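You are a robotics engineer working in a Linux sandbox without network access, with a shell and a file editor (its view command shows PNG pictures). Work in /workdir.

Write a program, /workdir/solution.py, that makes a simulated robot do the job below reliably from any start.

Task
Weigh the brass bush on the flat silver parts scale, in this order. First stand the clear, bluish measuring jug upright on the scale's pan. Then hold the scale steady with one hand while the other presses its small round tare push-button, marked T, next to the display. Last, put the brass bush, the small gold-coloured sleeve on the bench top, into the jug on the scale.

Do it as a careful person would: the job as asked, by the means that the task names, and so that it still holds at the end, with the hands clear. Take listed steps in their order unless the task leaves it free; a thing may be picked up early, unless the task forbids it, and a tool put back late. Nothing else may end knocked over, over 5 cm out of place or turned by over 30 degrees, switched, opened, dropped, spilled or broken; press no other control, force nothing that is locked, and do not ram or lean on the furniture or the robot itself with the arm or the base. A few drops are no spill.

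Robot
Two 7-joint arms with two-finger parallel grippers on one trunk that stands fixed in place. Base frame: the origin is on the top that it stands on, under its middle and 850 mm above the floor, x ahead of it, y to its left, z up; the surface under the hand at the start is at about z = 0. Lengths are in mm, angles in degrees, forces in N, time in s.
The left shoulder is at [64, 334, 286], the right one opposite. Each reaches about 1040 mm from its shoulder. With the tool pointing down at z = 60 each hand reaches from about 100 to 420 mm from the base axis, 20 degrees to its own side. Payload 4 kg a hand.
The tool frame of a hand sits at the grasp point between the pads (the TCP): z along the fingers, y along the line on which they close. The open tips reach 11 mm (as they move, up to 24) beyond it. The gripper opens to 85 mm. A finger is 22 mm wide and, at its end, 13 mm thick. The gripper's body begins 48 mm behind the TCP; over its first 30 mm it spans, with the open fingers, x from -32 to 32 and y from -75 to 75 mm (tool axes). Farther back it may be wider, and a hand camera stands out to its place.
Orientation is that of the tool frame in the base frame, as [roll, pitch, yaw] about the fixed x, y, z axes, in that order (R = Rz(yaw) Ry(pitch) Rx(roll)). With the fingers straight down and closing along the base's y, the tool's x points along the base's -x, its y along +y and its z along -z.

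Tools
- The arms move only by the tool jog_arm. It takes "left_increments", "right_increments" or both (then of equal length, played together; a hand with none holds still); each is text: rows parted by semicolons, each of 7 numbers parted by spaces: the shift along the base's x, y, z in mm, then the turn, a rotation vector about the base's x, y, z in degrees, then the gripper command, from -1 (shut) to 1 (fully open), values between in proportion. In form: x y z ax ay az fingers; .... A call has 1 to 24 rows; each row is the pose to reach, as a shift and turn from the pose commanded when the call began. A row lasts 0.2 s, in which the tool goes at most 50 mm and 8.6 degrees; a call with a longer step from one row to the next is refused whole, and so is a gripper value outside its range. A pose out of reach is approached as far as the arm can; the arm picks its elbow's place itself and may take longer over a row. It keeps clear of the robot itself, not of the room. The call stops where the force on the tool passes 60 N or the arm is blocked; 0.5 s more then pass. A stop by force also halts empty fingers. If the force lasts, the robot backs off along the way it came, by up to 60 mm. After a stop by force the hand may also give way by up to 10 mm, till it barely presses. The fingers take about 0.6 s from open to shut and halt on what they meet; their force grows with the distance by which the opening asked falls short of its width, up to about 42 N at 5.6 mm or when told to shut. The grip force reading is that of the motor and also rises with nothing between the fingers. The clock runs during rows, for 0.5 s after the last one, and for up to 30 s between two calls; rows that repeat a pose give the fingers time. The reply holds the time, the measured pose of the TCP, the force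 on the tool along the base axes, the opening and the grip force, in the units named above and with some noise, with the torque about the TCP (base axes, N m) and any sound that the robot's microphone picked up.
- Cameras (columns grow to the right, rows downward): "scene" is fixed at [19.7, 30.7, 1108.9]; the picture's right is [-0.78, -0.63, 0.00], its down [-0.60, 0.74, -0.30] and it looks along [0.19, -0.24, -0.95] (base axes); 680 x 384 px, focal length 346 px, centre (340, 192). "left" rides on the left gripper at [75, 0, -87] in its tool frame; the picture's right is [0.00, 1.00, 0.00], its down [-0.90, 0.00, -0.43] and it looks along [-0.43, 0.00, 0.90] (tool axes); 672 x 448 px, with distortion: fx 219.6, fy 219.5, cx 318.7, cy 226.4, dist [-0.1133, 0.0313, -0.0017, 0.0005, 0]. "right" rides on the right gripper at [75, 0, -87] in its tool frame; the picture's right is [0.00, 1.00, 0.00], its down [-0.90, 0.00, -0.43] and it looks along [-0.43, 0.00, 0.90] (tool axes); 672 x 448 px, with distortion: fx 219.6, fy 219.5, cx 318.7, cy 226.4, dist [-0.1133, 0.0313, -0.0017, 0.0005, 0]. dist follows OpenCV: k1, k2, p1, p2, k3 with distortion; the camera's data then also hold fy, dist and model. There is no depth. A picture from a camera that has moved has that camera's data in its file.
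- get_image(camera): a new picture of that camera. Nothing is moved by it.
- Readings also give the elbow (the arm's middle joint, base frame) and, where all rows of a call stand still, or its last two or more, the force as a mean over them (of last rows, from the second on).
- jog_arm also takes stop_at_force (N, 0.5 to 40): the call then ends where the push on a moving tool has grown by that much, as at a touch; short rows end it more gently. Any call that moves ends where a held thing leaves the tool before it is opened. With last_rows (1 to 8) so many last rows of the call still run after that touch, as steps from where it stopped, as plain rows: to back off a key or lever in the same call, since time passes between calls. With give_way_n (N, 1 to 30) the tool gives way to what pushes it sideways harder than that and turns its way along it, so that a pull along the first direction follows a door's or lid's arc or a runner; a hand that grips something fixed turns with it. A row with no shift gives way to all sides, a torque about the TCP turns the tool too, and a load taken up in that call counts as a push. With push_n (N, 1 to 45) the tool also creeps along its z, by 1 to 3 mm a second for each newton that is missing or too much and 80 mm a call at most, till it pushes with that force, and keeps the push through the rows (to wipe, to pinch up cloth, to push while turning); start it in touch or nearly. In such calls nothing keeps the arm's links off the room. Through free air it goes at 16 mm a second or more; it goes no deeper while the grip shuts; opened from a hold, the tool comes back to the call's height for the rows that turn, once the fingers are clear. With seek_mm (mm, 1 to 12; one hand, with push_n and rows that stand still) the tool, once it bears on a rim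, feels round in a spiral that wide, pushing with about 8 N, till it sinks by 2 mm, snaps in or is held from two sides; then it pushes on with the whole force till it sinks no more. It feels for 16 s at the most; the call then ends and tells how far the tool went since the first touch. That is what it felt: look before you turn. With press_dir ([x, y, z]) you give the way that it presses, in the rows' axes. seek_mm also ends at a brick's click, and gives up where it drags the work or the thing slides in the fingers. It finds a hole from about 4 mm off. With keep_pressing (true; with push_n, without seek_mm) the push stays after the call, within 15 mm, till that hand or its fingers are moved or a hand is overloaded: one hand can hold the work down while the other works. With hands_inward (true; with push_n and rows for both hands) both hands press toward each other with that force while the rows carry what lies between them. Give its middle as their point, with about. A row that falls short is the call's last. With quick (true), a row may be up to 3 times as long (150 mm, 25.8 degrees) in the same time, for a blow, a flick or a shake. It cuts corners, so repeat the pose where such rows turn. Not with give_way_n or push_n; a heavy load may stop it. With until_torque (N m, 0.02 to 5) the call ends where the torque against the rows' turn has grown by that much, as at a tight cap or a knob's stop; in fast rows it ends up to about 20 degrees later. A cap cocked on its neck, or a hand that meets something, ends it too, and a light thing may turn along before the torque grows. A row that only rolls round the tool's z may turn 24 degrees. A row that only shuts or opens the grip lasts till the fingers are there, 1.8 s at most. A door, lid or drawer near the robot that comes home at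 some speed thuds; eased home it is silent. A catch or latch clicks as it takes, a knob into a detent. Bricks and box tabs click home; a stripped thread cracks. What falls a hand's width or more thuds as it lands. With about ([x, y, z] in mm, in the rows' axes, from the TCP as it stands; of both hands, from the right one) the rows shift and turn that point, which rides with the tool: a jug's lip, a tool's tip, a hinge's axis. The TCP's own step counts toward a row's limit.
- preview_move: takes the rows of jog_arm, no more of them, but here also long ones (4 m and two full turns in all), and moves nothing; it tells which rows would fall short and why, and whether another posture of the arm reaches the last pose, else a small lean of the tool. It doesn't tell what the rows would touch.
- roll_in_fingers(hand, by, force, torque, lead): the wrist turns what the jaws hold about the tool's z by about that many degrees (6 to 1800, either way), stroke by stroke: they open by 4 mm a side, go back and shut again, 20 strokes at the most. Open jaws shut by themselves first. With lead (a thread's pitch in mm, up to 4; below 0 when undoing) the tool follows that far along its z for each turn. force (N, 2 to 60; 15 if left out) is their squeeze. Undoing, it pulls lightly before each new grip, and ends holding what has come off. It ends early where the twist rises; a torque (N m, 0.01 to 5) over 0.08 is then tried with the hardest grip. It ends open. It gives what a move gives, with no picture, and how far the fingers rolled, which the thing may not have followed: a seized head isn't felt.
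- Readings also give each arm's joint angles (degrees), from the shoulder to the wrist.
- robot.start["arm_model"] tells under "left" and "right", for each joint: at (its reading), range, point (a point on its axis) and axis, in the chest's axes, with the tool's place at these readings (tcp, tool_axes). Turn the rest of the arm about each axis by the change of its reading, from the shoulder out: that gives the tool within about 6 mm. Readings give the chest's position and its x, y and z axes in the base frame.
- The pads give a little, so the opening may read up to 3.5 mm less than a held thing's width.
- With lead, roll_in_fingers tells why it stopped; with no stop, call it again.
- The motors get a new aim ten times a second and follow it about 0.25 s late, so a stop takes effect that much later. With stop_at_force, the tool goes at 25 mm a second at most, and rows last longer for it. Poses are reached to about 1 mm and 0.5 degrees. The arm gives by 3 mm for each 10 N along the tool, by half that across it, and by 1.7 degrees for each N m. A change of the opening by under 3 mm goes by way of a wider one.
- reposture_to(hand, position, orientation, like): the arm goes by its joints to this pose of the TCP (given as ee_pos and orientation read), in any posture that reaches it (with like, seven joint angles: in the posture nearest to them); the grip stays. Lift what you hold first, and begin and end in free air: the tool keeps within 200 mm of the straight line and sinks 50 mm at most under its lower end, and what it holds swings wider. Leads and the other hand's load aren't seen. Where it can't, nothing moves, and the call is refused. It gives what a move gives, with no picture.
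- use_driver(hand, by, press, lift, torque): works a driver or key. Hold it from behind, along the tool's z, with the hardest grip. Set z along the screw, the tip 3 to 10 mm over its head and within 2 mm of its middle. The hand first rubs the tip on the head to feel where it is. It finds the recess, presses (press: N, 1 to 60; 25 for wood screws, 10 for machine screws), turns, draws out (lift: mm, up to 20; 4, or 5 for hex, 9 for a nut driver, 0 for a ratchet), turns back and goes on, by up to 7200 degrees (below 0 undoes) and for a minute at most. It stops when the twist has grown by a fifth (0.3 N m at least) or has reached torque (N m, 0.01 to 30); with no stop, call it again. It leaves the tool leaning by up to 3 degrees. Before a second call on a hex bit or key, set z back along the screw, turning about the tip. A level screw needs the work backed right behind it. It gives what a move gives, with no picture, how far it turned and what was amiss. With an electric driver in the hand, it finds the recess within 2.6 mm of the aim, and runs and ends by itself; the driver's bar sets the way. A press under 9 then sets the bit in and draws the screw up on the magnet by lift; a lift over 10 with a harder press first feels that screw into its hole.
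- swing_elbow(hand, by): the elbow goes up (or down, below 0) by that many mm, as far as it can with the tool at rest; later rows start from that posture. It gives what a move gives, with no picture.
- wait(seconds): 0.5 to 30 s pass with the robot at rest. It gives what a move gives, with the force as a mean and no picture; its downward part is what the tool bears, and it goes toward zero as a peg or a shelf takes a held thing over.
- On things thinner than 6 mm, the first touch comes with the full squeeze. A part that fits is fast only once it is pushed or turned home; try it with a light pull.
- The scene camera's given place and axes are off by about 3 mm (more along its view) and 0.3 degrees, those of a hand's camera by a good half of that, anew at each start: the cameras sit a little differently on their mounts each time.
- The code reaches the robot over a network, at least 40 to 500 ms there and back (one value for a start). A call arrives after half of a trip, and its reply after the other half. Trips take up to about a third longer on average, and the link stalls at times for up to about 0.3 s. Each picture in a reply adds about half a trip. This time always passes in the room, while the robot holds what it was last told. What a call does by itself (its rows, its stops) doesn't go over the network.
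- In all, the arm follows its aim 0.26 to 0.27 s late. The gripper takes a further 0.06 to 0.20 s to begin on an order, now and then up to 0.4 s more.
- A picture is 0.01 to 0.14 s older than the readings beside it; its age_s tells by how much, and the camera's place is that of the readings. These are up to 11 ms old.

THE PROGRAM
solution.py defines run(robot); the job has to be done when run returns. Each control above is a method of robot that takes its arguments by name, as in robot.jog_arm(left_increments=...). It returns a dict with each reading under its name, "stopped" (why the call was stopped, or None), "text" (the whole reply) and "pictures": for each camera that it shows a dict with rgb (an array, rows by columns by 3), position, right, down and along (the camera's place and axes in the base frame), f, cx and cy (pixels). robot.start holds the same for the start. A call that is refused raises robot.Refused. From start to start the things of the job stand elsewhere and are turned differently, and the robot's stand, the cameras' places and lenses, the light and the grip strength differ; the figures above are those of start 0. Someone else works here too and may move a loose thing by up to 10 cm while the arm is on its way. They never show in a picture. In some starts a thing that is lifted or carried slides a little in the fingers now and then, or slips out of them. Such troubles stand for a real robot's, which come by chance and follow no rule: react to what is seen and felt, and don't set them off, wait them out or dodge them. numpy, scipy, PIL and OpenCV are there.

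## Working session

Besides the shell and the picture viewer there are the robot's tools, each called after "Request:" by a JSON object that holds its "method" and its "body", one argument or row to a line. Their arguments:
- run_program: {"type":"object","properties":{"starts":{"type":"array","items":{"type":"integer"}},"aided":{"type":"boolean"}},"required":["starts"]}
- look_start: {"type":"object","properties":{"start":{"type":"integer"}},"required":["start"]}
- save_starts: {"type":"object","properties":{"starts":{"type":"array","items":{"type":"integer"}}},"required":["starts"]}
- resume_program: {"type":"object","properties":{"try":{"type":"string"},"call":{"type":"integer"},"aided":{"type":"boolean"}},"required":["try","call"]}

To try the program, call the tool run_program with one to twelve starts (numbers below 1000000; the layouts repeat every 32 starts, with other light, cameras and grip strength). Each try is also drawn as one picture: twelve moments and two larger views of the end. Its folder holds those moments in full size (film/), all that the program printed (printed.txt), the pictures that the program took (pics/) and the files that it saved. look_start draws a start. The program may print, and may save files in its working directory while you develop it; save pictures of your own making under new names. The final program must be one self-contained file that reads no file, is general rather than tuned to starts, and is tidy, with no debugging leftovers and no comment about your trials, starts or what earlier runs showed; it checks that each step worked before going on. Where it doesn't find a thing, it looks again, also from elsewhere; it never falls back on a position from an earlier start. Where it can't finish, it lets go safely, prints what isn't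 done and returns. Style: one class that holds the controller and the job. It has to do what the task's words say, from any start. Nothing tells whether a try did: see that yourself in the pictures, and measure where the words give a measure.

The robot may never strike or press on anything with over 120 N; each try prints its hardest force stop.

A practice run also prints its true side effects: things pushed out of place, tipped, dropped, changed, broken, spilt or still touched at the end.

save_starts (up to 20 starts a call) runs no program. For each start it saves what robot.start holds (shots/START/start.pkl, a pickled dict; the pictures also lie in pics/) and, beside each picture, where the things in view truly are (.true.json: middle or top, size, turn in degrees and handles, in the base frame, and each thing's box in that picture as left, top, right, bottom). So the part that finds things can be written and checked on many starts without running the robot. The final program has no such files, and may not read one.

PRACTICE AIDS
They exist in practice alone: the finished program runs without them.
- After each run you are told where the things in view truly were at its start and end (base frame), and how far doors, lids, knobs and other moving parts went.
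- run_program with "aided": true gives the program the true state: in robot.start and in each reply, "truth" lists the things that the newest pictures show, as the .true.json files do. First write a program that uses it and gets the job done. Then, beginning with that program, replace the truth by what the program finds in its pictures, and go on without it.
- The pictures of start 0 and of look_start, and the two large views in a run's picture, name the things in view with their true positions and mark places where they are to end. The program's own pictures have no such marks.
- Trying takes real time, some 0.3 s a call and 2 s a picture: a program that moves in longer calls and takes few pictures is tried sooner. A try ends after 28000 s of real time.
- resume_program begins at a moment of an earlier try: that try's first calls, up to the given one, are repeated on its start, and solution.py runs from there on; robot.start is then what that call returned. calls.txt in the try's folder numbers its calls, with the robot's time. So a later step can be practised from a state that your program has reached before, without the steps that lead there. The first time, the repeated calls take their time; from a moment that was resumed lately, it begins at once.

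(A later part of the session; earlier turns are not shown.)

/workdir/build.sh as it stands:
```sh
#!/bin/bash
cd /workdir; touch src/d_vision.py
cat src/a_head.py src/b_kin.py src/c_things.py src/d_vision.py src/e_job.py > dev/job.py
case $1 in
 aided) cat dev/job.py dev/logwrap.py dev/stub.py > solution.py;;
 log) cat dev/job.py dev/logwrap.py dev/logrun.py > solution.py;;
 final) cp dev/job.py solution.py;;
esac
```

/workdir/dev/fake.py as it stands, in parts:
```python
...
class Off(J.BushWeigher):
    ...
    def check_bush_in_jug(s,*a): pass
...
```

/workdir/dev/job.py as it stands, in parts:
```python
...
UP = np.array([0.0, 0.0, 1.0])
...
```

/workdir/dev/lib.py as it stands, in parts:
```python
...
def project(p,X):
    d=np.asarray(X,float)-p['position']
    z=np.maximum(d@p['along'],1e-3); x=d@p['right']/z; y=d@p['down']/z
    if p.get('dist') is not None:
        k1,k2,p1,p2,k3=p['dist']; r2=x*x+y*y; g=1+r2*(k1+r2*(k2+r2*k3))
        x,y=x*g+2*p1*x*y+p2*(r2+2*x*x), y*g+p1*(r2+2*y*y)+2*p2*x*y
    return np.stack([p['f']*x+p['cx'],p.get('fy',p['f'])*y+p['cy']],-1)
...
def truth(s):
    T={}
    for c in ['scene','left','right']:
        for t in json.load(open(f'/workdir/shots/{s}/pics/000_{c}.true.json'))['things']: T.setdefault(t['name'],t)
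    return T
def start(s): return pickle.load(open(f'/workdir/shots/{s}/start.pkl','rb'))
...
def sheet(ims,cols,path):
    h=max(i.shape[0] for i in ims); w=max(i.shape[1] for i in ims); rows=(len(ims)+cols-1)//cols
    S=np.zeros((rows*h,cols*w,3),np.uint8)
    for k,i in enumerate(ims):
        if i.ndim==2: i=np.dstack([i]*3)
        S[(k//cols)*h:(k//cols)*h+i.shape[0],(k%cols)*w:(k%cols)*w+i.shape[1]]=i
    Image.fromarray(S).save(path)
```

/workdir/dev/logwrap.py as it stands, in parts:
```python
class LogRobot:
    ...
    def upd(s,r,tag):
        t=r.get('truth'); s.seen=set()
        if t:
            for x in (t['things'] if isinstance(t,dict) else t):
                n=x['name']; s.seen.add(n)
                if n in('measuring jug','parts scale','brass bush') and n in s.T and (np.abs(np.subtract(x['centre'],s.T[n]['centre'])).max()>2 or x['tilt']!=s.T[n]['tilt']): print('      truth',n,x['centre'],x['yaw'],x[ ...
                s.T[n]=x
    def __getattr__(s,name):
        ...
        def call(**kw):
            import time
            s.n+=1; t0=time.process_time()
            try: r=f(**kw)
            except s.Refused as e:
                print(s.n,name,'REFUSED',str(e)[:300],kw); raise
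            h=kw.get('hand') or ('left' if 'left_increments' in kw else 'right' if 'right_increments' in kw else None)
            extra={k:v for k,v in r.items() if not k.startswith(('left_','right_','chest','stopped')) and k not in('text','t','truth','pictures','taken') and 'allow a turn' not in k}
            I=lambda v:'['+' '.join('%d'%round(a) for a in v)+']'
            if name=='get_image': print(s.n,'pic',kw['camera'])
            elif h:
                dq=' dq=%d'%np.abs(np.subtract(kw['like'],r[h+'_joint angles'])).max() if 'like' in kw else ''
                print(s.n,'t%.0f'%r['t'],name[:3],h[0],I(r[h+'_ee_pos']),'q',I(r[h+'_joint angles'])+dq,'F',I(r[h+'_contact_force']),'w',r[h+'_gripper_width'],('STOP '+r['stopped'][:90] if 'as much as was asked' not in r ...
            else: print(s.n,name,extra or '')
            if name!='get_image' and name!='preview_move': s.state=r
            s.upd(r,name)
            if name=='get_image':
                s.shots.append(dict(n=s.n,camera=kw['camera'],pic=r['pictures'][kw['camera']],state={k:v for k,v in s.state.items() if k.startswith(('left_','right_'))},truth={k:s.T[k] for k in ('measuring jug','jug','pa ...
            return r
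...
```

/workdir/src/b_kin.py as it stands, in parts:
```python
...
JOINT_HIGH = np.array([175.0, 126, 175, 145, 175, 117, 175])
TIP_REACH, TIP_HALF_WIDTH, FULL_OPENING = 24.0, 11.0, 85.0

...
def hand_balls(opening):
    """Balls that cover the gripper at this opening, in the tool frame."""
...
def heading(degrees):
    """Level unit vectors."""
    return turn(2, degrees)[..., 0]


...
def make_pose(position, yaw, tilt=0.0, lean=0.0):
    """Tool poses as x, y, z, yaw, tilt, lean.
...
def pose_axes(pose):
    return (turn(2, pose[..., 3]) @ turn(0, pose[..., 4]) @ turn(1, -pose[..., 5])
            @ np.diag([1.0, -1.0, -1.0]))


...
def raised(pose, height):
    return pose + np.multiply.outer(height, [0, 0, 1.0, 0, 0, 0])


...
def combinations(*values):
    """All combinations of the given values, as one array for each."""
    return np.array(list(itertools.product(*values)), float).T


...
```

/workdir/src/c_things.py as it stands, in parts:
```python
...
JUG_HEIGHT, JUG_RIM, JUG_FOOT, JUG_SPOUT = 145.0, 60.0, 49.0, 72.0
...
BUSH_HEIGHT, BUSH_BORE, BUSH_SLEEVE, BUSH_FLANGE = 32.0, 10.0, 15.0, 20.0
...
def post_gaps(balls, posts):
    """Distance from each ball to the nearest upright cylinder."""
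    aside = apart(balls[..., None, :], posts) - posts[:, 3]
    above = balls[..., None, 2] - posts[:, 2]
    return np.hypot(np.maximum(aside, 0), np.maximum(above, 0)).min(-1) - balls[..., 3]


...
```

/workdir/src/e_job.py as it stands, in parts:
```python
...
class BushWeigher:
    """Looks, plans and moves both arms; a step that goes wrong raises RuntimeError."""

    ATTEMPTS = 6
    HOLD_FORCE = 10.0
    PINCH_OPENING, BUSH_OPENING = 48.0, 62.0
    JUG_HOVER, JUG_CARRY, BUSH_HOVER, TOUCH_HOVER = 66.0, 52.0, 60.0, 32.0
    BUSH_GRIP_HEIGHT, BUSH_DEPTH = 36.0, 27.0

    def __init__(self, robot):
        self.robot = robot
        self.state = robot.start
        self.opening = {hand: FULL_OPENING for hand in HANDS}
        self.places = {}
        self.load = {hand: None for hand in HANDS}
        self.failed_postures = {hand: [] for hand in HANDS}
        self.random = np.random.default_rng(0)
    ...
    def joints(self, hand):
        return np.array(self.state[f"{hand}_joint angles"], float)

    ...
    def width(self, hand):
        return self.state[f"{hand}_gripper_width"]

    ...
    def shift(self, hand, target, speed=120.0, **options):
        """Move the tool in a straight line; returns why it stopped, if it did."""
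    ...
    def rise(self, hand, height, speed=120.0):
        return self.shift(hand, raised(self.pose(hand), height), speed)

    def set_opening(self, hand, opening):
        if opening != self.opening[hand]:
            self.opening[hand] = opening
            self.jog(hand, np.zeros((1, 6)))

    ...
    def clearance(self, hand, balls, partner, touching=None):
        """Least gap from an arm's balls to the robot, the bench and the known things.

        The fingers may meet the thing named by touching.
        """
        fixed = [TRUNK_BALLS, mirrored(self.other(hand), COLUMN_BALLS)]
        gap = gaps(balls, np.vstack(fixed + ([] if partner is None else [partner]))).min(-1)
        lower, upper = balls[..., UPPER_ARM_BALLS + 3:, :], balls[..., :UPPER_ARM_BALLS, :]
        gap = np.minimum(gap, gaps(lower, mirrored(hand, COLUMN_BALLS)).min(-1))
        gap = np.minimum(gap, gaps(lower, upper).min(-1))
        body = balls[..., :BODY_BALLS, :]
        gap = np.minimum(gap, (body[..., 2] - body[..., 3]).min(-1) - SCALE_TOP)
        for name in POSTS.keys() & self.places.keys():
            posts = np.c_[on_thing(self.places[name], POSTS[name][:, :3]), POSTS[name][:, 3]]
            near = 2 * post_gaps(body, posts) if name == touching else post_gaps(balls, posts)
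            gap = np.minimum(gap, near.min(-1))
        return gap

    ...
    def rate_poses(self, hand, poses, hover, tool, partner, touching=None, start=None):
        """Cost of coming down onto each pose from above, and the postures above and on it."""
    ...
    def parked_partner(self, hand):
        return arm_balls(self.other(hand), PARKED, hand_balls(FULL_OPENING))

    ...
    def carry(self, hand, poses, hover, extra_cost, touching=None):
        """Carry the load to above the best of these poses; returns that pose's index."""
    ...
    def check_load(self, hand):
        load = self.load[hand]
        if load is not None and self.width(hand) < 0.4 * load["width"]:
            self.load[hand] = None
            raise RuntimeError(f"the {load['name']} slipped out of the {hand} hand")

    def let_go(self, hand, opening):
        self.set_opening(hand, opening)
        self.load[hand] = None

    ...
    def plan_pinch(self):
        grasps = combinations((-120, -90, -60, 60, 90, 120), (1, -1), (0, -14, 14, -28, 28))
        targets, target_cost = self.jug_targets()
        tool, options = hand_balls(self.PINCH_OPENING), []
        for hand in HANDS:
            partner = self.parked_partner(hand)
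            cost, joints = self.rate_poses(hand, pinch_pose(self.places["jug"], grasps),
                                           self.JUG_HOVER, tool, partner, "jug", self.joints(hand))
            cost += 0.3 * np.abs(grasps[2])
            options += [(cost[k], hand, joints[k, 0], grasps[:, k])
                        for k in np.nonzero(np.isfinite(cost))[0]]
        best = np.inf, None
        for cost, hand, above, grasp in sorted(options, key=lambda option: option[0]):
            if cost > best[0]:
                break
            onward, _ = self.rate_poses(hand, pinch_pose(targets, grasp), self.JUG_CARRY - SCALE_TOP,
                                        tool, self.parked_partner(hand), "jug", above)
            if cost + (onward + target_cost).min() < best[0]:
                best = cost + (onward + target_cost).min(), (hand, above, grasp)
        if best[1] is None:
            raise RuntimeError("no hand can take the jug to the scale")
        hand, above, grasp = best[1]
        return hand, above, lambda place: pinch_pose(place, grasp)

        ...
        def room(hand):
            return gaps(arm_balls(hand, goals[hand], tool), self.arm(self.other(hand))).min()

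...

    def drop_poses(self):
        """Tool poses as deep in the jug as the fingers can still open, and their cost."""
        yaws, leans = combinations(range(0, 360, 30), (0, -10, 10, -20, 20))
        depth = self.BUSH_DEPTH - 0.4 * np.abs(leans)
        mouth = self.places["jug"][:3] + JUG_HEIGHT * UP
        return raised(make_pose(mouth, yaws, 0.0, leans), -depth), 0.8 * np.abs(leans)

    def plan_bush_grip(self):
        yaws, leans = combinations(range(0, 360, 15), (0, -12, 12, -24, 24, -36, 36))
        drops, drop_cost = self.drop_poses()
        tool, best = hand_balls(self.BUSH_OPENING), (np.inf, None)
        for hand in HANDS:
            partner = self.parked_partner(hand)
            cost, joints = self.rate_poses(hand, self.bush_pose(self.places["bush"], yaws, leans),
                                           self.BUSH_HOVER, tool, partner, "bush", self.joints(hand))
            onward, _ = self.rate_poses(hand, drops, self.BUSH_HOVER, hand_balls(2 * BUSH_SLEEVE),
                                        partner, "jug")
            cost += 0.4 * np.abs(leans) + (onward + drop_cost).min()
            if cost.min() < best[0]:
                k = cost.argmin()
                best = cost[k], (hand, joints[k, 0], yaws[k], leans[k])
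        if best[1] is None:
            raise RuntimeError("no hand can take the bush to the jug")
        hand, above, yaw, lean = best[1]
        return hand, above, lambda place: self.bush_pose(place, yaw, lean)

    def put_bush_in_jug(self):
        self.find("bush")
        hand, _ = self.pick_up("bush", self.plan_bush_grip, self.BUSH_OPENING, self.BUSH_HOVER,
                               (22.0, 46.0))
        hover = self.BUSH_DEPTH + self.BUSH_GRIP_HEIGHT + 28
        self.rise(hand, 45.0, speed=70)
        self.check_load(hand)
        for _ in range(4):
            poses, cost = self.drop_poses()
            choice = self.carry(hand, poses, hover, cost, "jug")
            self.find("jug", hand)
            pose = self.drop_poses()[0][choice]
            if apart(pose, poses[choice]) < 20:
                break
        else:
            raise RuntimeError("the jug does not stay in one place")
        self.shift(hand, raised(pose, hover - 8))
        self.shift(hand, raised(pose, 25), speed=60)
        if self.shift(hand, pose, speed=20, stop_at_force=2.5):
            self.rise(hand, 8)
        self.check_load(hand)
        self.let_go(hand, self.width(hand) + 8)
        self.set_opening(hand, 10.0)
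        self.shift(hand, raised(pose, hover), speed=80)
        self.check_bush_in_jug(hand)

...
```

```bash
cd /workdir && python3 - <<'EOF'
import re
p='src/e_job.py'; s=open(p).read()
s=s.replace('''    BUSH_GRIP_HEIGHT, BUSH_DEPTH = 36.0, 27.0
''','''    BUSH_GRIP_HEIGHT, BUSH_DEPTH = 37.0, 60.0
''')
s=s.replace('''        The fingers may meet the thing named by touching.
        """''','''        touching is the name of a thing that the fingers may meet, and how far the rest of the
        hand may go down into it.
        """''')
s=s.replace('''            near = 2 * post_gaps(body, posts) if name == touching else post_gaps(balls, posts)
''','''            if touching and name == touching[0]:
                near = 2 * post_gaps(body, posts - [0, 0, touching[1], 0])
            else:
                near = post_gaps(balls, posts)
''')
s=s.replace('self.JUG_HOVER, tool, partner, "jug", self.joints(hand))','self.JUG_HOVER, tool, partner, ("jug", 0), self.joints(hand))')
s=s.replace('self.parked_partner(hand), "jug", above)','self.parked_partner(hand), ("jug", 0), above)')
s=s.replace('self.BUSH_HOVER, tool, partner, "bush", self.joints(hand))','self.BUSH_HOVER, tool, partner, ("bush", 0), self.joints(hand))')
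old=s[s.index('    def drop_poses(self):'):s.index('    def plan_bush_grip')]
new='''    def drop_poses(self):
        """Tool poses deep in the jug, and their cost: toward the spout the fingers have most room."""
        jug = self.places["jug"]
        turns, leans = combinations(range(0, 360, 15), (0, -10, 10, -20, 20))
        roomy = np.abs(np.sin(np.radians(turns))) > 0.95
        mouth = jug[:3] + JUG_HEIGHT * UP - 3 * np.outer(roomy, heading(jug[3]))
        poses = make_pose(mouth, jug[3] + turns, 0.0, leans)
        depth = self.BUSH_DEPTH - np.abs(leans) - 14 * ~roomy
        poses[:, :2] += KNUCKLE_SETBACK * pose_axes(poses)[:, :2, 2]
        cost = 0.8 * np.abs(leans) + 12 * np.minimum(np.abs(np.cos(np.radians(turns))), 0.5) + 8 * ~roomy
        return raised(poses, -depth), cost

'''
s=s.replace(old,new)
s=s.replace('''            onward, _ = self.rate_poses(hand, drops, self.BUSH_HOVER, hand_balls(2 * BUSH_SLEEVE),
                                        partner, "jug")''','''            onward, _ = self.rate_poses(hand, drops, self.DROP_HOVER, hand_balls(2 * BUSH_SLEEVE),
                                        partner, ("jug", self.BUSH_DEPTH))''')
s=s.replace('''    BUSH_GRIP_HEIGHT, BUSH_DEPTH = 37.0, 60.0
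''','''    BUSH_GRIP_HEIGHT, BUSH_DEPTH, DROP_HOVER = 37.0, 60.0, 122.0
''')
s=s.replace('''        hover = self.BUSH_DEPTH + self.BUSH_GRIP_HEIGHT + 28
''','')
s=s.replace('choice = self.carry(hand, poses, hover, cost, "jug")','choice = self.carry(hand, poses, self.DROP_HOVER, cost, ("jug", self.BUSH_DEPTH))')
old=s[s.index('        self.shift(hand, raised(pose, hover - 8))'):s.index('        self.check_bush_in_jug(hand)')]
new='''        self.shift(hand, raised(pose, self.DROP_HOVER - 8))
        self.shift(hand, raised(pose, 50), speed=60)
        if self.shift(hand, pose, speed=20, stop_at_force=3):
            self.rise(hand, 8)
        self.check_load(hand)
        self.let_go(hand, self.width(hand) + 4)
        self.set_opening(hand, 10.0)
        self.shift(hand, raised(pose, self.DROP_HOVER), speed=80)
'''
s=s.replace(old,new)
open(p,'w').write(s)
p='src/b_kin.py'; s=open(p).read()
s=s.replace("TIP_REACH, TIP_HALF_WIDTH, FULL_OPENING = 24.0, 11.0, 85.0","TIP_REACH, TIP_HALF_WIDTH, KNUCKLE_SETBACK, FULL_OPENING = 24.0, 11.0, 27.0, 85.0")
open(p,'w').write(s)
p='dev/logwrap.py'; s=open(p).read()
s=s.replace("print(","log(")
s='''

LOG=open('log.txt','w')
def log(*a): print(*a,file=LOG,flush=True)
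_print=print
def print(*a,**k):
    _print(*a,**k)
    if 'file' not in k: _print('##',*a,file=LOG,flush=True)
'''+s
s=s.replace("s.upd(r,name)\n","s.upd(r,name)\n            if r.get('heard') and 'click' not in r['heard']: print(s.n,'heard',r['heard'])\n")
open(p,'w').write(s)
EOF
./build.sh aided; export OMP_NUM_THREADS=1 OPENBLAS_NUM_THREADS=1; timeout 500 python3 dev/fake.py "range(6)" 2>&1 | tail -12
```

```text
0 cpu7 t125 n58 jug:r 0,25,134 | c0 | put:r -0,26,79 | hold:r -34,22,23 | press:l -24,53,25 | bush:r -0,53,47 | c11 | put:r 0,15,-25 Done. 
1 cpu7 t118 n56 jug:r -0,30,119 | c0 | put:r 0,29,123 | hold:r -15,48,36 | press:l 44,44,41 | bush:r -0,26,67 | c12 | put:r 0,20,-25 Done. 
2 cpu7 t117 n57 jug:r -0,16,96 | c0 | put:r 0,21,124 | hold:r -15,38,35 | press:l 44,63,44 | bush:r -0,13,67 | c11 | put:r 0,16,-25 Done. 
3 cpu7 t115 n54 jug:r -0,29,24 | c6 | put:r -0,21,72 | hold:r -15,17,35 | press:l 55,18,35 | bush:l -0,53,43 | c12 | put:l 0,29,-25 Done. 
4 cpu7 t116 n55 jug:l -0,19,108 | c0 | put:l -0,24,67 | hold:r 44,23,42 | press:l 44,19,42 | bush:l -12,40,28 | c12 | put:l -0,43,-25 Done. 
5 cpu7 t127 n58 jug:r 0,28,35 | c0 | put:r -0,44,37 | hold:r 44,32,26 | press:l -24,26,26 | bush:r -12,37,24 | c13 | put:r -0,55,-25 Done. 
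```

Request:
{"method": "run_program", "body": {
  "starts": [3,4,5,6,7,8,9,10],
  "aided": true
}}

```text
start 3: the program ran to its end; ended at 126 s after 79 calls; force stops 0; side effects: none; picture: runs/012_start3/film.png
truly, at the start (base frame, mm): measuring jug middle [132.0, 94.0, 73.0], turned -92.0 degrees; parts scale pan top [171.0, -119.0, 18.0], turned 93.0 degrees; parts scale middle [189.0, -118.0, 9.0], turned 93.0 degrees; parts scale tare button middle [272.0, -59.0, 19.0], slid to -0.0 (shut 0.0, open 2.0); brass bush middle [243.0, -268.0, 16.0], turned -43.0 degrees; jug top [133.0, 109.0, 4.0], turned -92.0 degrees
truly, at the end (base frame, mm): measuring jug middle [159.0, -124.0, 91.0], turned -147.0 degrees; parts scale pan top [171.0, -119.0, 18.0], turned 93.0 degrees; parts scale middle [189.0, -118.0, 9.0], turned 93.0 degrees; parts scale tare button middle [272.0, -59.0, 19.0], slid to -0.0 (shut 0.0, open 2.0); brass bush middle [173.0, -117.0, 38.0], turned -68.0 degrees; jug top [172.0, -116.0, 22.0], turned -147.0 degrees
truly, parts that move: parts scale tare button slides from 0 (shut) to 2 (open) mm: -0 at the start, -0 to 1.7 on the way, -0 at the end; right bench drawer slides from 0 (shut) to 380 (open) mm: 0 at the start, 0 to 0 on the way, 0 at the end; left bench drawer slides from 0 (shut) to 380 (open) mm: 0 at the start, 0 to 0 on the way, 0 at the end
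Done.

start 4: the program ran to its end; ended at 122 s after 79 calls; force stops 0; side effects: none; picture: runs/012_start4/film.png
truly, at the start (base frame, mm): measuring jug middle [271.0, 232.0, 73.0], turned 27.0 degrees; parts scale pan top [188.0, -105.0, 18.0], turned 124.0 degrees; parts scale middle [203.0, -95.0, 9.0], turned 124.0 degrees; parts scale tare button middle [243.0, -1.0, 19.0], slid to -0.0 (shut 0.0, open 2.0); brass bush middle [177.0, -293.0, 16.0], turned 134.0 degrees; jug top [258.0, 225.0, 4.0], turned 27.0 degrees
truly, at the end (base frame, mm): measuring jug middle [189.0, -121.0, 91.0], turned -87.0 degrees; parts scale pan top [188.0, -105.0, 18.0], turned 124.0 degrees; parts scale middle [203.0, -95.0, 9.0], turned 124.0 degrees; parts scale tare button middle [243.0, -1.0, 19.0], slid to -0.0 (shut 0.0, open 2.0); brass bush middle [196.0, -102.0, 38.0], turned 169.0 degrees; jug top [188.0, -107.0, 22.0], turned -87.0 degrees
truly, parts that move: parts scale tare button slides from 0 (shut) to 2 (open) mm: -0 at the start, -0 to 1.6 on the way, -0 at the end; right bench drawer slides from 0 (shut) to 380 (open) mm: 0 at the start, 0 to 0 on the way, 0 at the end; spray degreaser trigger turns from 0 (shut) to 20 (open) degrees: -0 at the start, -0 to -0 on the way, -0 at the end
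Done.

start 5: the program ran to its end; ended at 131 s after 81 calls; force stops 0; side effects: none; picture: runs/012_start5/film.png
truly, at the start (base frame, mm): measuring jug middle [177.0, -61.0, 73.0], turned 26.0 degrees; parts scale pan top [267.0, 135.0, 18.0], turned -90.0 degrees; parts scale middle [249.0, 135.0, 9.0], turned -90.0 degrees; parts scale tare button middle [163.0, 80.0, 19.0], slid to -0.0 (shut 0.0, open 2.0); brass bush middle [404.0, 177.0, 16.0], turned -88.0 degrees; jug top [164.0, -67.0, 4.0], turned 26.0 degrees; steel parts dish middle [460.0, -120.0, 21.0], turned -90.0 degrees; spray degreaser middle [670.0, 80.0, 135.0], turned -70.0 degrees; rubber stamp middle [530.0, 100.0, 39.0], turned -90.0 degrees; nut middle [615.0, -92.0, 18.0], turned -121.0 degrees; red plug gauge middle [540.0, 440.0, 64.0], turned -90.0 degrees; wing nut middle [634.0, -68.0, 24.0], turned -157.0 degrees; inspection card middle [430.0, 300.0, 1.0], turned -90.0 degrees; washer middle [622.0, -123.0, 15.0], turned 128.0 degrees; bolt middle [648.0, -98.0, 23.0], turned 90.0 degrees; orange blank middle [330.0, 560.0, 69.0], turned 30.0 degrees
truly, at the end (base frame, mm): measuring jug middle [283.0, 134.0, 91.0], turned 2.0 degrees; parts scale pan top [267.0, 135.0, 18.0], turned -90.0 degrees; parts scale middle [249.0, 135.0, 9.0], turned -90.0 degrees; brass bush middle [269.0, 116.0, 38.0], turned 145.0 degrees; jug top [269.0, 134.0, 22.0], turned 2.0 degrees; orange blank middle [330.0, 560.0, 69.0], turned 30.0 degrees; lid middle [670.0, -470.0, 210.0], turned -90.0 degrees; microfibre cloth middle [342.0, -542.0, 3.0]; green plug gauge middle [520.0, 540.0, 64.0], turned -90.0 degrees; red plug gauge middle [540.0, 440.0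, 64.0], turned -90.0 degrees; sponge middle [535.0, -480.0, 16.0]; inspection card middle [430.0, 300.0, 1.0], turned -90.0 degrees; aluminium slug middle [550.0, -600.0, 30.0], turned -90.0 degrees; water bottle middle [670.0, -470.0, 107.0], turned -90.0 degrees
truly, parts that move: parts scale tare button slides from 0 (shut) to 2 (open) mm: -0 at the start, -0 to 1.7 on the way, -0 at the end; right bench drawer slides from 0 (shut) to 380 (open) mm: 0 at the start, 0 to 0 on the way, 0 at the end
Done.

start 6: the program ran to its end; ended at 166 s after 97 calls; force stops 0; side effects: none; picture: runs/012_start6/film.png
truly, at the start (base frame, mm): measuring jug middle [179.0, 86.0, 73.0], turned -132.0 degrees; parts scale pan top [262.0, 347.0, 18.0], turned -83.0 degrees; parts scale middle [244.0, 345.0, 9.0], turned -83.0 degrees; parts scale tare button middle [165.0, 280.0, 19.0], slid to -0.0 (shut 0.0, open 2.0); brass bush middle [75.0, 593.0, 16.0], turned -1.0 degrees; jug top [189.0, 97.0, 4.0], turned -132.0 degrees; spray degreaser trigger middle [658.0, 364.0, 225.0], turned to -0.0 degrees (shut 0.0, open 20.0); steel parts dish middle [460.0, 130.0, 21.0], turned -90.0 degrees; washer middle [510.0, 0.0, 1.0], turned -90.0 degrees; washer middle [521.0, -34.0, 1.0], turned -90.0 degrees; washer middle [510.0, -68.0, 1.0], turned -90.0 degrees; inspection card middle [430.0, 550.0, 1.0], turned -90.0 degrees; twenty millimetre gauge block middle [540.0, 509.0, 5.0], turned -87.0 degrees; ten millimetre gauge block middle [540.0, 461.0, 5.0], turned -83.0 degrees; rubber stamp middle [530.0, 350.0, 39.0], turned -90.0 degrees; nut middle [615.0, 158.0, 18.0], turned -121.0 degrees
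truly, at the end (base frame, mm): measuring jug middle [281.0, 334.0, 91.0], turned -18.0 degrees; parts scale pan top [260.0, 345.0, 18.0], turned -82.0 degrees; parts scale middle [242.0, 343.0, 9.0], turned -82.0 degrees; parts scale tare button middle [165.0, 276.0, 19.0], slid to -0.0 (shut 0.0, open 2.0); brass bush middle [265.0, 338.0, 38.0], turned -112.0 degrees; jug top [267.0, 339.0, 22.0], turned -18.0 degrees; spray degreaser trigger middle [658.0, 364.0, 225.0], turned to -0.0 degrees (shut 0.0, open 20.0); inspection card middle [430.0, 550.0, 1.0], turned -90.0 degrees; rubber stamp middle [530.0, 350.0, 39.0], turned -90.0 degrees; microfibre cloth middle [342.0, -292.0, 3.0]; aluminium slug middle [550.0, -350.0, 30.0], turned -90.0 degrees; ten millimetre gauge block middle [540.0, 461.0, 5.0], turned -83.0 degrees; twenty millimetre gauge block middle [540.0, 509.0, 5.0], turned -87.0 degrees; aluminium slug middle [586.0, -405.0, 30.0], turned -90.0 degrees; lid middle [670.0, -220.0, 210.0], turned -90.0 degrees; thirty millimetre gauge block middle [540.0, 557.0, 5.0], turned -91.0 degrees
truly, parts that move: parts scale tare button slides from 0 (shut) to 2 (open) mm: -0 at the start, -0 to 1.7 on the way, -0 at the end; spray degreaser trigger turns from 0 (shut) to 20 (open) degrees: -0 at the start, -0 to -0 on the way, -0 at the end; right bench drawer slides from 0 (shut) to 380 (open) mm: 0 at the start, 0 to 0 on the way, 0 at the end; left bench drawer slides from 0 (shut) to 380 (open) mm: 0 at the start, 0 to 0 on the way, 0 at the end
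68 heard thud
Setback: the bush slipped out of the left hand.
Done.

start 7: the program ran to its end; ended at 162 s after 82 calls; force stops 0; side effects: none; picture: runs/012_start7/film.png
truly, at the start (base frame, mm): measuring jug middle [257.0, -280.0, 73.0], turned -37.0 degrees; parts scale pan top [216.0, -69.0, 18.0], turned -95.0 degrees; parts scale middle [198.0, -68.0, 9.0], turned -95.0 degrees; parts scale tare button middle [108.0, -116.0, 19.0], slid to -0.0 (shut 0.0, open 2.0); brass bush middle [84.0, 159.0, 16.0], turned -102.0 degrees; jug top [245.0, -271.0, 4.0], turned -37.0 degrees; spray degreaser trigger middle [657.0, 14.0, 225.0], turned to -0.0 degrees (shut 0.0, open 20.0); rubber stamp middle [530.0, 0.0, 39.0], turned -90.0 degrees; lid middle [670.0, -570.0, 210.0], turned -90.0 degrees; steel parts dish middle [460.0, -220.0, 21.0], turned -90.0 degrees; spray degreaser middle [670.0, -20.0, 135.0], turned -70.0 degrees
truly, at the end (base frame, mm): measuring jug middle [232.0, -71.0, 91.0], turned -5.0 degrees; parts scale pan top [216.0, -69.0, 18.0], turned -95.0 degrees; parts scale middle [198.0, -68.0, 9.0], turned -95.0 degrees; parts scale tare button middle [108.0, -116.0, 19.0], slid to -0.0 (shut 0.0, open 2.0); brass bush middle [214.0, -68.0, 38.0], turned 167.0 degrees; jug top [217.0, -70.0, 22.0], turned -5.0 degrees; orange blank middle [330.0, 460.0, 69.0], turned 30.0 degrees; green plug gauge middle [520.0, 440.0, 64.0], turned -90.0 degrees; orange blank middle [330.0, 720.0, 69.0], turned 70.0 degrees; red plug gauge middle [540.0, 340.0, 64.0], turned -90.0 degrees; washer middle [510.0, -418.0, 1.0], turned -90.0 degrees; microfibre cloth middle [342.0, -642.0, 3.0]; washer middle [521.0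, -384.0, 1.0], turned -90.0 degrees; sponge middle [535.0, -580.0, 16.0]; washer middle [510.0, -350.0, 1.0], turned -90.0 degrees
truly, parts that move: parts scale tare button slides from 0 (shut) to 2 (open) mm: -0 at the start, -0 to 1.6 on the way, -0 at the end; spray degreaser trigger turns from 0 (shut) to 20 (open) degrees: -0 at the start, -0 to -0 on the way, -0 at the end; right bench drawer slides from 0 (shut) to 380 (open) mm: 0 at the start, 0 to 0 on the way, 0 at the end
Done.

start 8: the program ran to its end; ended at 172 s after 104 calls; force stops 0; side effects: none; picture: runs/012_start8/film.png
truly, at the start (base frame, mm): measuring jug middle [195.0, -590.0, 73.0], turned 35.0 degrees; parts scale pan top [137.0, -155.0, 18.0], turned -92.0 degrees; parts scale middle [119.0, -154.0, 9.0], turned -92.0 degrees; parts scale tare button middle [31.0, -206.0, 19.0], slid to -0.0 (shut 0.0, open 2.0); brass bush middle [291.0, -29.0, 16.0], turned 78.0 degrees; jug top [183.0, -598.0, 4.0], turned 35.0 degrees; spray degreaser middle [620.0, -220.0, 135.0], turned -70.0 degrees; twenty millimetre gauge block middle [490.0, -41.0, 5.0], turned -87.0 degrees; thirty millimetre gauge block middle [490.0, 7.0, 5.0], turned -91.0 degrees; ten millimetre gauge block middle [490.0, -89.0, 5.0], turned -83.0 degrees; red plug gauge middle [490.0, 140.0, 64.0], turned -90.0 degrees; fifty millimetre gauge block middle [490.0, 55.0, 5.0], turned -95.0 degrees; rubber stamp middle [480.0, -200.0, 39.0], turned -90.0 degrees; inspection card middle [380.0, 0.0, 1.0], turned -90.0 degrees; steel setting ring middle [600.0, -20.0, 11.0], turned -90.0 degrees; grey blank middle [620.0, 220.0, 69.0], turned -90.0 degrees
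truly, at the end (base frame, mm): measuring jug middle [145.0, -148.0, 91.0], turned 58.0 degrees; parts scale pan top [137.0, -155.0, 18.0], turned -92.0 degrees; parts scale middle [119.0, -154.0, 9.0], turned -92.0 degrees; parts scale tare button middle [31.0, -206.0, 19.0], slid to -0.0 (shut 0.0, open 2.0); brass bush middle [134.0, -163.0, 38.0], turned 72.0 degrees; jug top [137.0, -161.0, 22.0], turned 58.0 degrees; orange blank middle [280.0, 520.0, 69.0], turned 70.0 degrees; orange blank middle [472.0, 532.0, 73.0], turned -10.0 degrees; orange blank middle [280.0, 260.0, 69.0], turned 30.0 degrees; steel parts dish middle [410.0, -420.0, 21.0], turned -90.0 degrees; spray degreaser trigger middle [607.0, -186.0, 225.0], turned to -0.0 degrees (shut 0.0, open 20.0); orange blank middle [600.0, 535.0, 73.0], turned -90.0 degrees; orange blank middle [605.0, 405.0, 73.0], turned -50.0 degrees; washer middle [460.0, -550.0, 1.0], turned -90.0 degrees; washer middle [471.0, -584.0, 1.0], turned -90.0 degrees; grey parts tray middle [540.0, 470.0, 18.0], turned -89.0 degrees
truly, parts that move: parts scale tare button slides from 0 (shut) to 2 (open) mm: -0 at the start, -0 to 1.5 on the way, -0 at the end; spray degreaser trigger turns from 0 (shut) to 20 (open) degrees: -0 at the start, -0 to -0 on the way, -0 at the end
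Setback: the fingers met something on the way down to the jug.
Setback: the bush slipped out of the left hand.
Done.

start 9: the program ran to its end; ended at 180 s after 106 calls; force stops 0; side effects: none; picture: runs/012_start9/film.png
truly, at the start (base frame, mm): measuring jug middle [234.0, -311.0, 73.0], turned 8.0 degrees; parts scale pan top [221.0, -91.0, 18.0], turned -107.0 degrees; parts scale middle [204.0, -86.0, 9.0], turned -107.0 degrees; parts scale tare button middle [106.0, -113.0, 19.0], slid to -0.0 (shut 0.0, open 2.0); brass bush middle [134.0, 267.0, 16.0], turned -122.0 degrees; jug top [220.0, -313.0, 4.0], turned 8.0 degrees; spray degreaser trigger middle [657.0, -136.0, 225.0], turned to -0.0 degrees (shut 0.0, open 20.0); rubber stamp middle [530.0, -150.0, 39.0], turned -90.0 degrees; spray degreaser middle [670.0, -170.0, 135.0], turned -70.0 degrees; ten millimetre gauge block middle [540.0, -39.0, 5.0], turned -83.0 degrees; twenty millimetre gauge block middle [540.0, 9.0, 5.0], turned -87.0 degrees; inspection card middle [430.0, 50.0, 1.0], turned -90.0 degrees; thirty millimetre gauge block middle [540.0, 57.0, 5.0], turned -91.0 degrees; fifty millimetre gauge block middle [540.0, 105.0, 5.0], turned -95.0 degrees; steel setting ring middle [650.0, 30.0, 11.0], turned -90.0 degrees; red plug gauge middle [540.0, 190.0, 64.0], turned -90.0 degrees
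truly, at the end (base frame, mm): measuring jug middle [237.0, -88.0, 91.0], turned 12.0 degrees; parts scale pan top [221.0, -91.0, 18.0], turned -107.0 degrees; parts scale middle [204.0, -86.0, 9.0], turned -107.0 degrees; parts scale tare button middle [106.0, -113.0, 19.0], slid to -0.0 (shut 0.0, open 2.0); brass bush middle [221.0, -99.0, 38.0], turned -178.0 degrees; jug top [223.0, -91.0, 22.0], turned 12.0 degrees; orange blank middle [330.0, 570.0, 69.0], turned 70.0 degrees; orange blank middle [330.0, 310.0, 69.0], turned 30.0 degrees; orange blank middle [522.0, 582.0, 73.0], turned -10.0 degrees; steel parts dish middle [460.0, -370.0, 21.0], turned -90.0 degrees; washer middle [510.0, -500.0, 1.0], turned -90.0 degrees; green plug gauge middle [520.0, 290.0, 64.0], turned -90.0 degrees; washer middle [521.0, -534.0, 1.0], turned -90.0 degrees; washer middle [510.0, -568.0, 1.0], turned -90.0 degrees; orange blank middle [655.0, 455.0, 73.0], turned -50.0 degrees
truly, parts that move: parts scale tare button slides from 0 (shut) to 2 (open) mm: -0 at the start, -0 to 1.6 on the way, -0 at the end; spray degreaser trigger turns from 0 (shut) to 20 (open) degrees: -0 at the start, -0 to -0 on the way, -0 at the end
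Setback: the bush slipped out of the right hand.
Setback: the bush slipped out of the right hand.
Done.

start 10: the program ran to its end; ended at 134 s after 82 calls; force stops 0; side effects: none; picture: runs/012_start10/film.png
truly, at the start (base frame, mm): measuring jug middle [244.0, -67.0, 73.0], turned -134.0 degrees; parts scale pan top [267.0, 135.0, 18.0], turned -90.0 degrees; parts scale middle [249.0, 135.0, 9.0], turned -90.0 degrees; parts scale tare button middle [163.0, 80.0, 19.0], slid to -0.0 (shut 0.0, open 2.0); brass bush middle [102.0, 239.0, 16.0], turned -175.0 degrees; jug top [254.0, -56.0, 4.0], turned -134.0 degrees; spray degreaser trigger middle [657.0, 114.0, 225.0], turned to -0.0 degrees (shut 0.0, open 20.0); steel parts dish middle [460.0, -120.0, 21.0], turned -90.0 degrees; rubber stamp middle [530.0, 100.0, 39.0], turned -90.0 degrees; red plug gauge middle [540.0, 440.0, 64.0], turned -90.0 degrees; inspection card middle [430.0, 300.0, 1.0], turned -90.0 degrees; orange blank middle [330.0, 560.0, 69.0], turned 30.0 degrees; fifty millimetre gauge block middle [540.0, 355.0, 5.0], turned -95.0 degrees; thirty millimetre gauge block middle [540.0, 307.0, 5.0], turned -91.0 degrees; green plug gauge middle [520.0, 540.0, 64.0], turned -90.0 degrees; spray degreaser middle [670.0, 80.0, 135.0], turned -70.0 degrees
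truly, at the end (base frame, mm): measuring jug middle [280.0, 129.0, 91.0], turned -30.0 degrees; parts scale pan top [267.0, 135.0, 18.0], turned -90.0 degrees; parts scale middle [249.0, 135.0, 9.0], turned -90.0 degrees; parts scale tare button middle [163.0, 80.0, 19.0], slid to -0.0 (shut 0.0, open 2.0); brass bush middle [252.0, 122.0, 38.0], turned 147.0 degrees; jug top [267.0, 137.0, 22.0], turned -30.0 degrees; orange blank middle [330.0, 560.0, 69.0], turned 30.0 degrees; lid middle [670.0, -470.0, 210.0], turned -90.0 degrees; microfibre cloth middle [342.0, -542.0, 3.0]; green plug gauge middle [520.0, 540.0, 64.0], turned -90.0 degrees; red plug gauge middle [540.0, 440.0, 64.0], turned -90.0 degrees; sponge middle [535.0, -480.0, 16.0]; inspection card middle [430.0, 300.0, 1.0], turned -90.0 degrees; aluminium slug middle [550.0, -600.0, 30.0], turned -90.0 degrees; water bottle middle [670.0, -470.0, 107.0], turned -90.0 degrees
truly, parts that move: parts scale tare button slides from 0 (shut) to 2 (open) mm: -0 at the start, -0 to 1.6 on the way, -0 at the end; spray degreaser trigger turns from 0 (shut) to 20 (open) degrees: -0 at the start, -0 to -0 on the way, -0 at the end
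Done.
```

```bash
cd /workdir; echo S6; sed -n '/^60 /,/^72 /p' runs/012_start6/log.txt | cut -c1-150; grep -n "truth" runs/012_start6/log.txt | cut -c1-100 | head -30; echo S8; sed -n '1,/^18 /p' runs/012_start8/log.txt | cut -c1-150; grep -B16 -A3 "bush slipped" runs/012_start8/log.txt | cut -c1-150;  echo S9; grep -B12 -A3 "bush slipped" runs/012_start9/log.txt | cut -c1-150
```

```text
S6
60 pic left
61 pic scene
62 t112 jog l [75 594 77] q [-76 26 5 129 8 35 -152] F [0 0 1] w 62.5  
63 t114 jog l [76 592 36] q [-74 32 6 132 8 26 -154] F [-1 0 0] w 62.5  
64 t116 jog l [76 592 37] q [-74 32 6 132 8 26 -154] F [0 0 0] w 29.4  
65 t117 jog l [77 592 82] q [-75 25 4 130 9 36 -154] F [1 -1 -1] w 29.4  
      truth brass bush [77.0, 593.0, 61.0] 0.0 0
66 t121 rep l [103 554 245] q [-71 -4 0 123 6 65 -131] dq=4 F [0 0 -1] w 29.4  
      truth brass bush [105.0, 555.0, 224.0] -27.0 5
67 t123 rep l [136 508 245] q [-59 -12 5 129 3 63 -105] dq=1 F [1 1 -2] w 29.4  
      truth brass bush [140.0, 507.0, 225.0] -59.0 11
68 t126 rep l [189 436 244] q [-44 -13 6 131 -6 66 -64] dq=6 F [0 0 0] w 0.0 STOP stopped (left hand): the held thing left the tool; the commanded pos
      truth brass bush [203.0, 442.0, 16.0] -85.0 0
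## 68 heard thud
## Setback: the bush slipped out of the left hand.
69 pic scene
70 t128 rep r [345 -462 397] q [-12 0 13 90 0 90 0] dq=12 F [-1 0 -1] w 0.0  
71 t130 jog l [189 436 245] q [-44 -13 6 131 -6 66 -64] F [0 0 0] w 62.4  
72 t133 rep l [203 442 97] q [-65 32 -1 129 -18 54 -11] dq=0 F [0 1 0] w 62.4  
14:      truth measuring jug [177.0, 85.0, 123.0] -132.0 0
16:      truth measuring jug [191.0, 174.0, 124.0] -96.0 0
18:      truth measuring jug [224.0, 255.0, 124.0] -60.0 0
20:      truth measuring jug [276.0, 342.0, 125.0] -23.0 0
24:      truth measuring jug [277.0, 341.0, 119.0] -23.0 0
26:      truth measuring jug [275.0, 339.0, 91.0] -23.0 1
28:      truth measuring jug [276.0, 340.0, 91.0] -23.0 0
73:      truth brass bush [77.0, 593.0, 61.0] 0.0 0
75:      truth brass bush [105.0, 555.0, 224.0] -27.0 5
77:      truth brass bush [140.0, 507.0, 225.0] -59.0 11
79:      truth brass bush [203.0, 442.0, 16.0] -85.0 0
92:      truth measuring jug [282.0, 334.0, 91.0] -17.0 0
93:      truth brass bush [200.0, 439.0, 62.0] -84.0 0
95:      truth brass bush [201.0, 439.0, 225.0] -84.0 0
97:      truth brass bush [228.0, 391.0, 224.0] -103.0 8
99:      truth brass bush [258.0, 344.0, 221.0] -122.0 15
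103:      truth brass bush [264.0, 339.0, 212.0] -116.0 15
105:      truth brass bush [265.0, 337.0, 148.0] -117.0 15
107:      truth brass bush [263.0, 336.0, 98.0] -117.0 15
109:      truth brass bush [265.0, 338.0, 38.0] -112.0 0
S8
1 pic scene
2 pic scene
3 t4 rep l [489 259 416] q [6 18 -8 66 5 97 133] dq=0 F [0 0 1] w 85.1  
4 t7 rep l [345 462 397] q [-18 0 7 90 0 90 133] dq=7 F [0 0 0] w 85.1  
5 t8 jog r [68 -680 366] q [-62 5 29 91 -2 85 -88] F [0 -1 0] w 48.4  
6 t10 rep r [236 -623 315] q [-38 4 8 103 15 73 -72] dq=8 F [1 0 0] w 48.4  
7 t12 rep r [235 -623 205] q [-46 11 0 117 19 52 -80] dq=0 F [-1 0 1] w 48.4  
8 pic right
9 pic scene
10 t14 jog r [235 -621 184] q [-46 13 1 120 20 48 -81] F [0 -1 0] w 48.4  
      truth measuring jug [235.0, -539.0, 73.0] 37.0 0
11 t17 jog r [235 -624 165] q [-45 15 1 121 21 44 -83] F [0 0 0] w 48.4 touch 
## Setback: the fingers met something on the way down to the jug.
12 t18 jog r [235 -623 208] q [-45 10 1 117 18 52 -80] F [1 0 0] w 48.4  
13 pic scene
14 pic scene
15 t21 rep r [277 -570 205] q [-36 10 -2 118 19 55 -91] dq=2 F [0 0 0] w 48.4  
16 pic right
17 pic scene
18 t23 jog r [276 -571 183] q [-36 13 -2 120 19 51 -91] F [0 0 0] w 48.4  
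61 t101 rep r [-16 -220 380] q [83 -18 -48 106 7 101 -132] dq=4 F [0 -1 0] w 0.0  
62 t105 rep r [201 -162 394] q [27 -9 -25 98 3 96 -141] dq=1 F [0 0 0] w 0.0  
63 t108 rep r [345 -462 397] q [-15 0 10 90 0 90 -150] dq=10 F [0 0 0] w 0.0  
64 t109 jog l [223 -218 74] q [54 68 -4 50 -32 90 132] F [-1 1 0] w 61.7  
65 t112 rep l [248 -218 324] q [69 42 5 42 -10 100 113] dq=2 F [0 0 0] w 61.7  
66 t114 rep l [291 -29 317] q [58 16 1 85 0 78 154] dq=0 F [0 -1 0] w 61.7  
67 t117 rep l [291 -29 97] q [56 32 -1 107 2 41 152] dq=1 F [1 0 0] w 61.7  
68 pic left
69 pic scene
70 t120 jog l [290 -28 76] q [56 34 -2 108 2 38 152] F [1 0 -1] w 61.7  
71 t122 jog l [291 -30 37] q [56 39 -2 109 2 32 151] F [1 0 0] w 61.7  
72 t124 jog l [291 -31 38] q [57 39 -1 110 2 32 151] F [1 1 2] w 30.0  
73 t125 jog l [291 -31 84] q [56 33 -2 108 2 39 151] F [0 -1 -2] w 30.0  
      truth brass bush [289.0, -30.0, 62.0] 77.0 0
74 t129 rep l [256 -65 212] q [59 23 -6 96 3 61 145] dq=3 F [0 0 0] w 0.0 STOP stopped (left hand): the held thing left the tool; the commanded pose i
      truth brass bush [286.0, -38.0, 16.0] 76.0 0
## Setback: the bush slipped out of the left hand.
75 pic scene
76 t132 rep r [345 -462 397] q [-15 0 10 90 0 90 -150] dq=10 F [0 0 0] w 0.0  
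77 t133 jog l [256 -64 210] q [59 23 -6 96 3 61 145] F [-1 1 0] w 61.9  
S9
51 t93 rep l [345 462 397] q [-9 0 16 90 0 90 33] dq=15 F [0 0 0] w 0.0  
52 t95 jog r [282 -174 77] q [6 36 -1 124 -32 50 -20] F [0 0 0] w 61.9  
53 t98 rep r [300 -192 323] q [5 11 1 101 -23 93 -40] dq=1 F [0 -1 0] w 61.9  
54 t101 rep r [320 16 313] q [38 21 1 85 -24 83 -74] dq=1 F [0 1 0] w 61.8  
55 t104 rep r [152 250 316] q [71 30 3 69 -24 72 -108] dq=2 F [0 0 0] w 61.8  
56 t106 rep r [134 267 97] q [72 45 -1 86 -32 42 -94] dq=0 F [1 0 0] w 61.8  
57 pic right
58 pic scene
59 t109 jog r [134 267 77] q [71 46 -2 87 -32 40 -93] F [1 0 0] w 61.8  
60 t111 jog r [133 267 36] q [70 50 -4 88 -34 35 -90] F [0 0 0] w 61.8  
61 t113 jog r [133 267 37] q [70 51 -4 88 -34 35 -90] F [0 0 1] w 29.6  
62 t115 jog r [134 269 83] q [71 46 -1 86 -32 41 -94] F [0 0 0] w 0.0  
## Setback: the bush slipped out of the right hand.
63 t116 jog r [134 268 82] q [71 46 -2 86 -32 41 -93] F [1 1 0] w 0.0 STOP stopped in row 1 (right hand): the held thing left the tool; the commanded 
64 pic scene
65 t119 rep l [345 462 397] q [-9 0 16 90 0 90 33] dq=15 F [0 0 -1] w 0.0  
66 t120 jog r [134 268 82] q [71 46 -1 86 -32 41 -94] F [0 1 0] w 62.6  
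67 t121 rep r [133 267 97] q [72 44 -1 86 -32 42 -95] dq=0 F [1 0 0] w 62.6  
68 pic right
69 pic scene
70 t124 jog r [132 268 77] q [71 47 -2 87 -33 40 -93] F [0 0 -1] w 62.6  
71 t126 jog r [133 266 36] q [70 51 -3 88 -34 35 -90] F [-1 0 0] w 62.6  
72 t128 jog r [133 266 37] q [70 50 -3 88 -34 35 -90] F [1 0 1] w 29.6  
73 t129 jog r [134 266 82] q [71 46 -1 87 -32 41 -94] F [0 -1 -1] w 29.6  
      truth brass bush [134.0, 266.0, 62.0] -126.0 0
74 t133 rep r [168 122 83] q [69 33 0 111 -24 29 -106] dq=2 F [0 0 -1] w 0.0  
      truth brass bush [174.0, 126.0, 16.0] -137.0 0
## Setback: the bush slipped out of the right hand.
75 t134 jog r [168 122 84] q [69 33 0 111 -24 30 -106] F [0 1 0] w 0.0 STOP stopped in row 1 (right hand): the held thing left the tool; the commanded
76 pic scene
77 t137 rep l [345 462 397] q [-9 0 16 90 0 90 33] dq=15 F [1 1 -1] w 0.0  
```

```bash
cd /workdir && cat >> dev/lib.py <<'EOF'
import glob,os
def tplaces(T):
    P={}
    if 'parts scale' in T: t=T['parts scale']; P['scale']=np.array([*t['centre'][:2],0,t['yaw']],float)
    if 'brass bush' in T: t=T['brass bush']; P['bush']=np.array([*t['centre'][:2],t['foot_top_z'][0],t['tilt']],float)
    if 'measuring jug' in T:
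        t=T['measuring jug']; a=np.radians(t['yaw']); P['jug']=np.array([t['centre'][0]-14.5*np.cos(a),t['centre'][1]-14.5*np.sin(a),t['foot_top_z'][0],t['yaw']],float)
    return P
def arrs(p):
    p=dict(p)
    for k in ['position','right','down','along','dist']:
        if p.get(k) is not None: p[k]=np.array(p[k],float)
    return p
def start_shots(s):
    st=start(s); P=tplaces(truth(s)); out=[]
    for c in ('scene','left','right'):
        seen=[t['name'] for t in json.load(open(f'/workdir/shots/{s}/pics/000_{c}.true.json'))['things']]
        out.append(dict(id=f's{s}{c[0]}',camera=c,pic=arrs(st['pictures'][c]),state=st,P=P,seen=seen,tag='start',n=0))
    return out
def run_shots(d):
    out=[]
    for x in pickle.load(open(d+'/shots.pkl','rb')):
        p=arrs(x['pic']); p['rgb']=cv2.imdecode(p.pop('png'),1)
        out.append(dict(id=os.path.basename(d).replace('_start','_')+':%d%s'%(x['n'],x['camera'][0]),camera=x['camera'],pic=p,state=x['state'],P=tplaces(x['truth']),seen=x['seen'],tag=x['tag'],n=x['n']))
    return out
def crop(p,X,half_mm,size):
    uv=project(p,X); d=(np.asarray(X)-p['position'])@p['along']; h=half_mm*p['f']/max(d,30)
    M=np.array([[2*h/size,0,uv[0]-h],[0,2*h/size,uv[1]-h]])
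    return cv2.warpAffine(p['rgb'],M,(size,size),flags=cv2.INTER_CUBIC|cv2.WARP_INVERSE_MAP)
def label(im,t):
    im=np.ascontiguousarray(im); cv2.putText(im,str(t),(2,11),0,0.38,(0,0,0),3); cv2.putText(im,str(t),(2,11),0,0.38,(255,255,0),1); return im
EOF
python3 -c "
import sys; sys.path.insert(0,'dev')
from lib import *
ims=[]
for s in range(40):
    x=start_shots(s)[0]
    if 'jug' in x['P']: ims.append(label(crop(x['pic'],x['P']['jug'][:3]+[0,0,70],160,160),s))
sheet(ims,8,'dev/a.png'); print(start(0)['pictures']['left'].keys())
"
```

```text
dict_keys(['position', 'right', 'down', 'along', 'f', 'cx', 'cy', 'fy', 'dist', 'model', 'age_s', 'rgb'])
```

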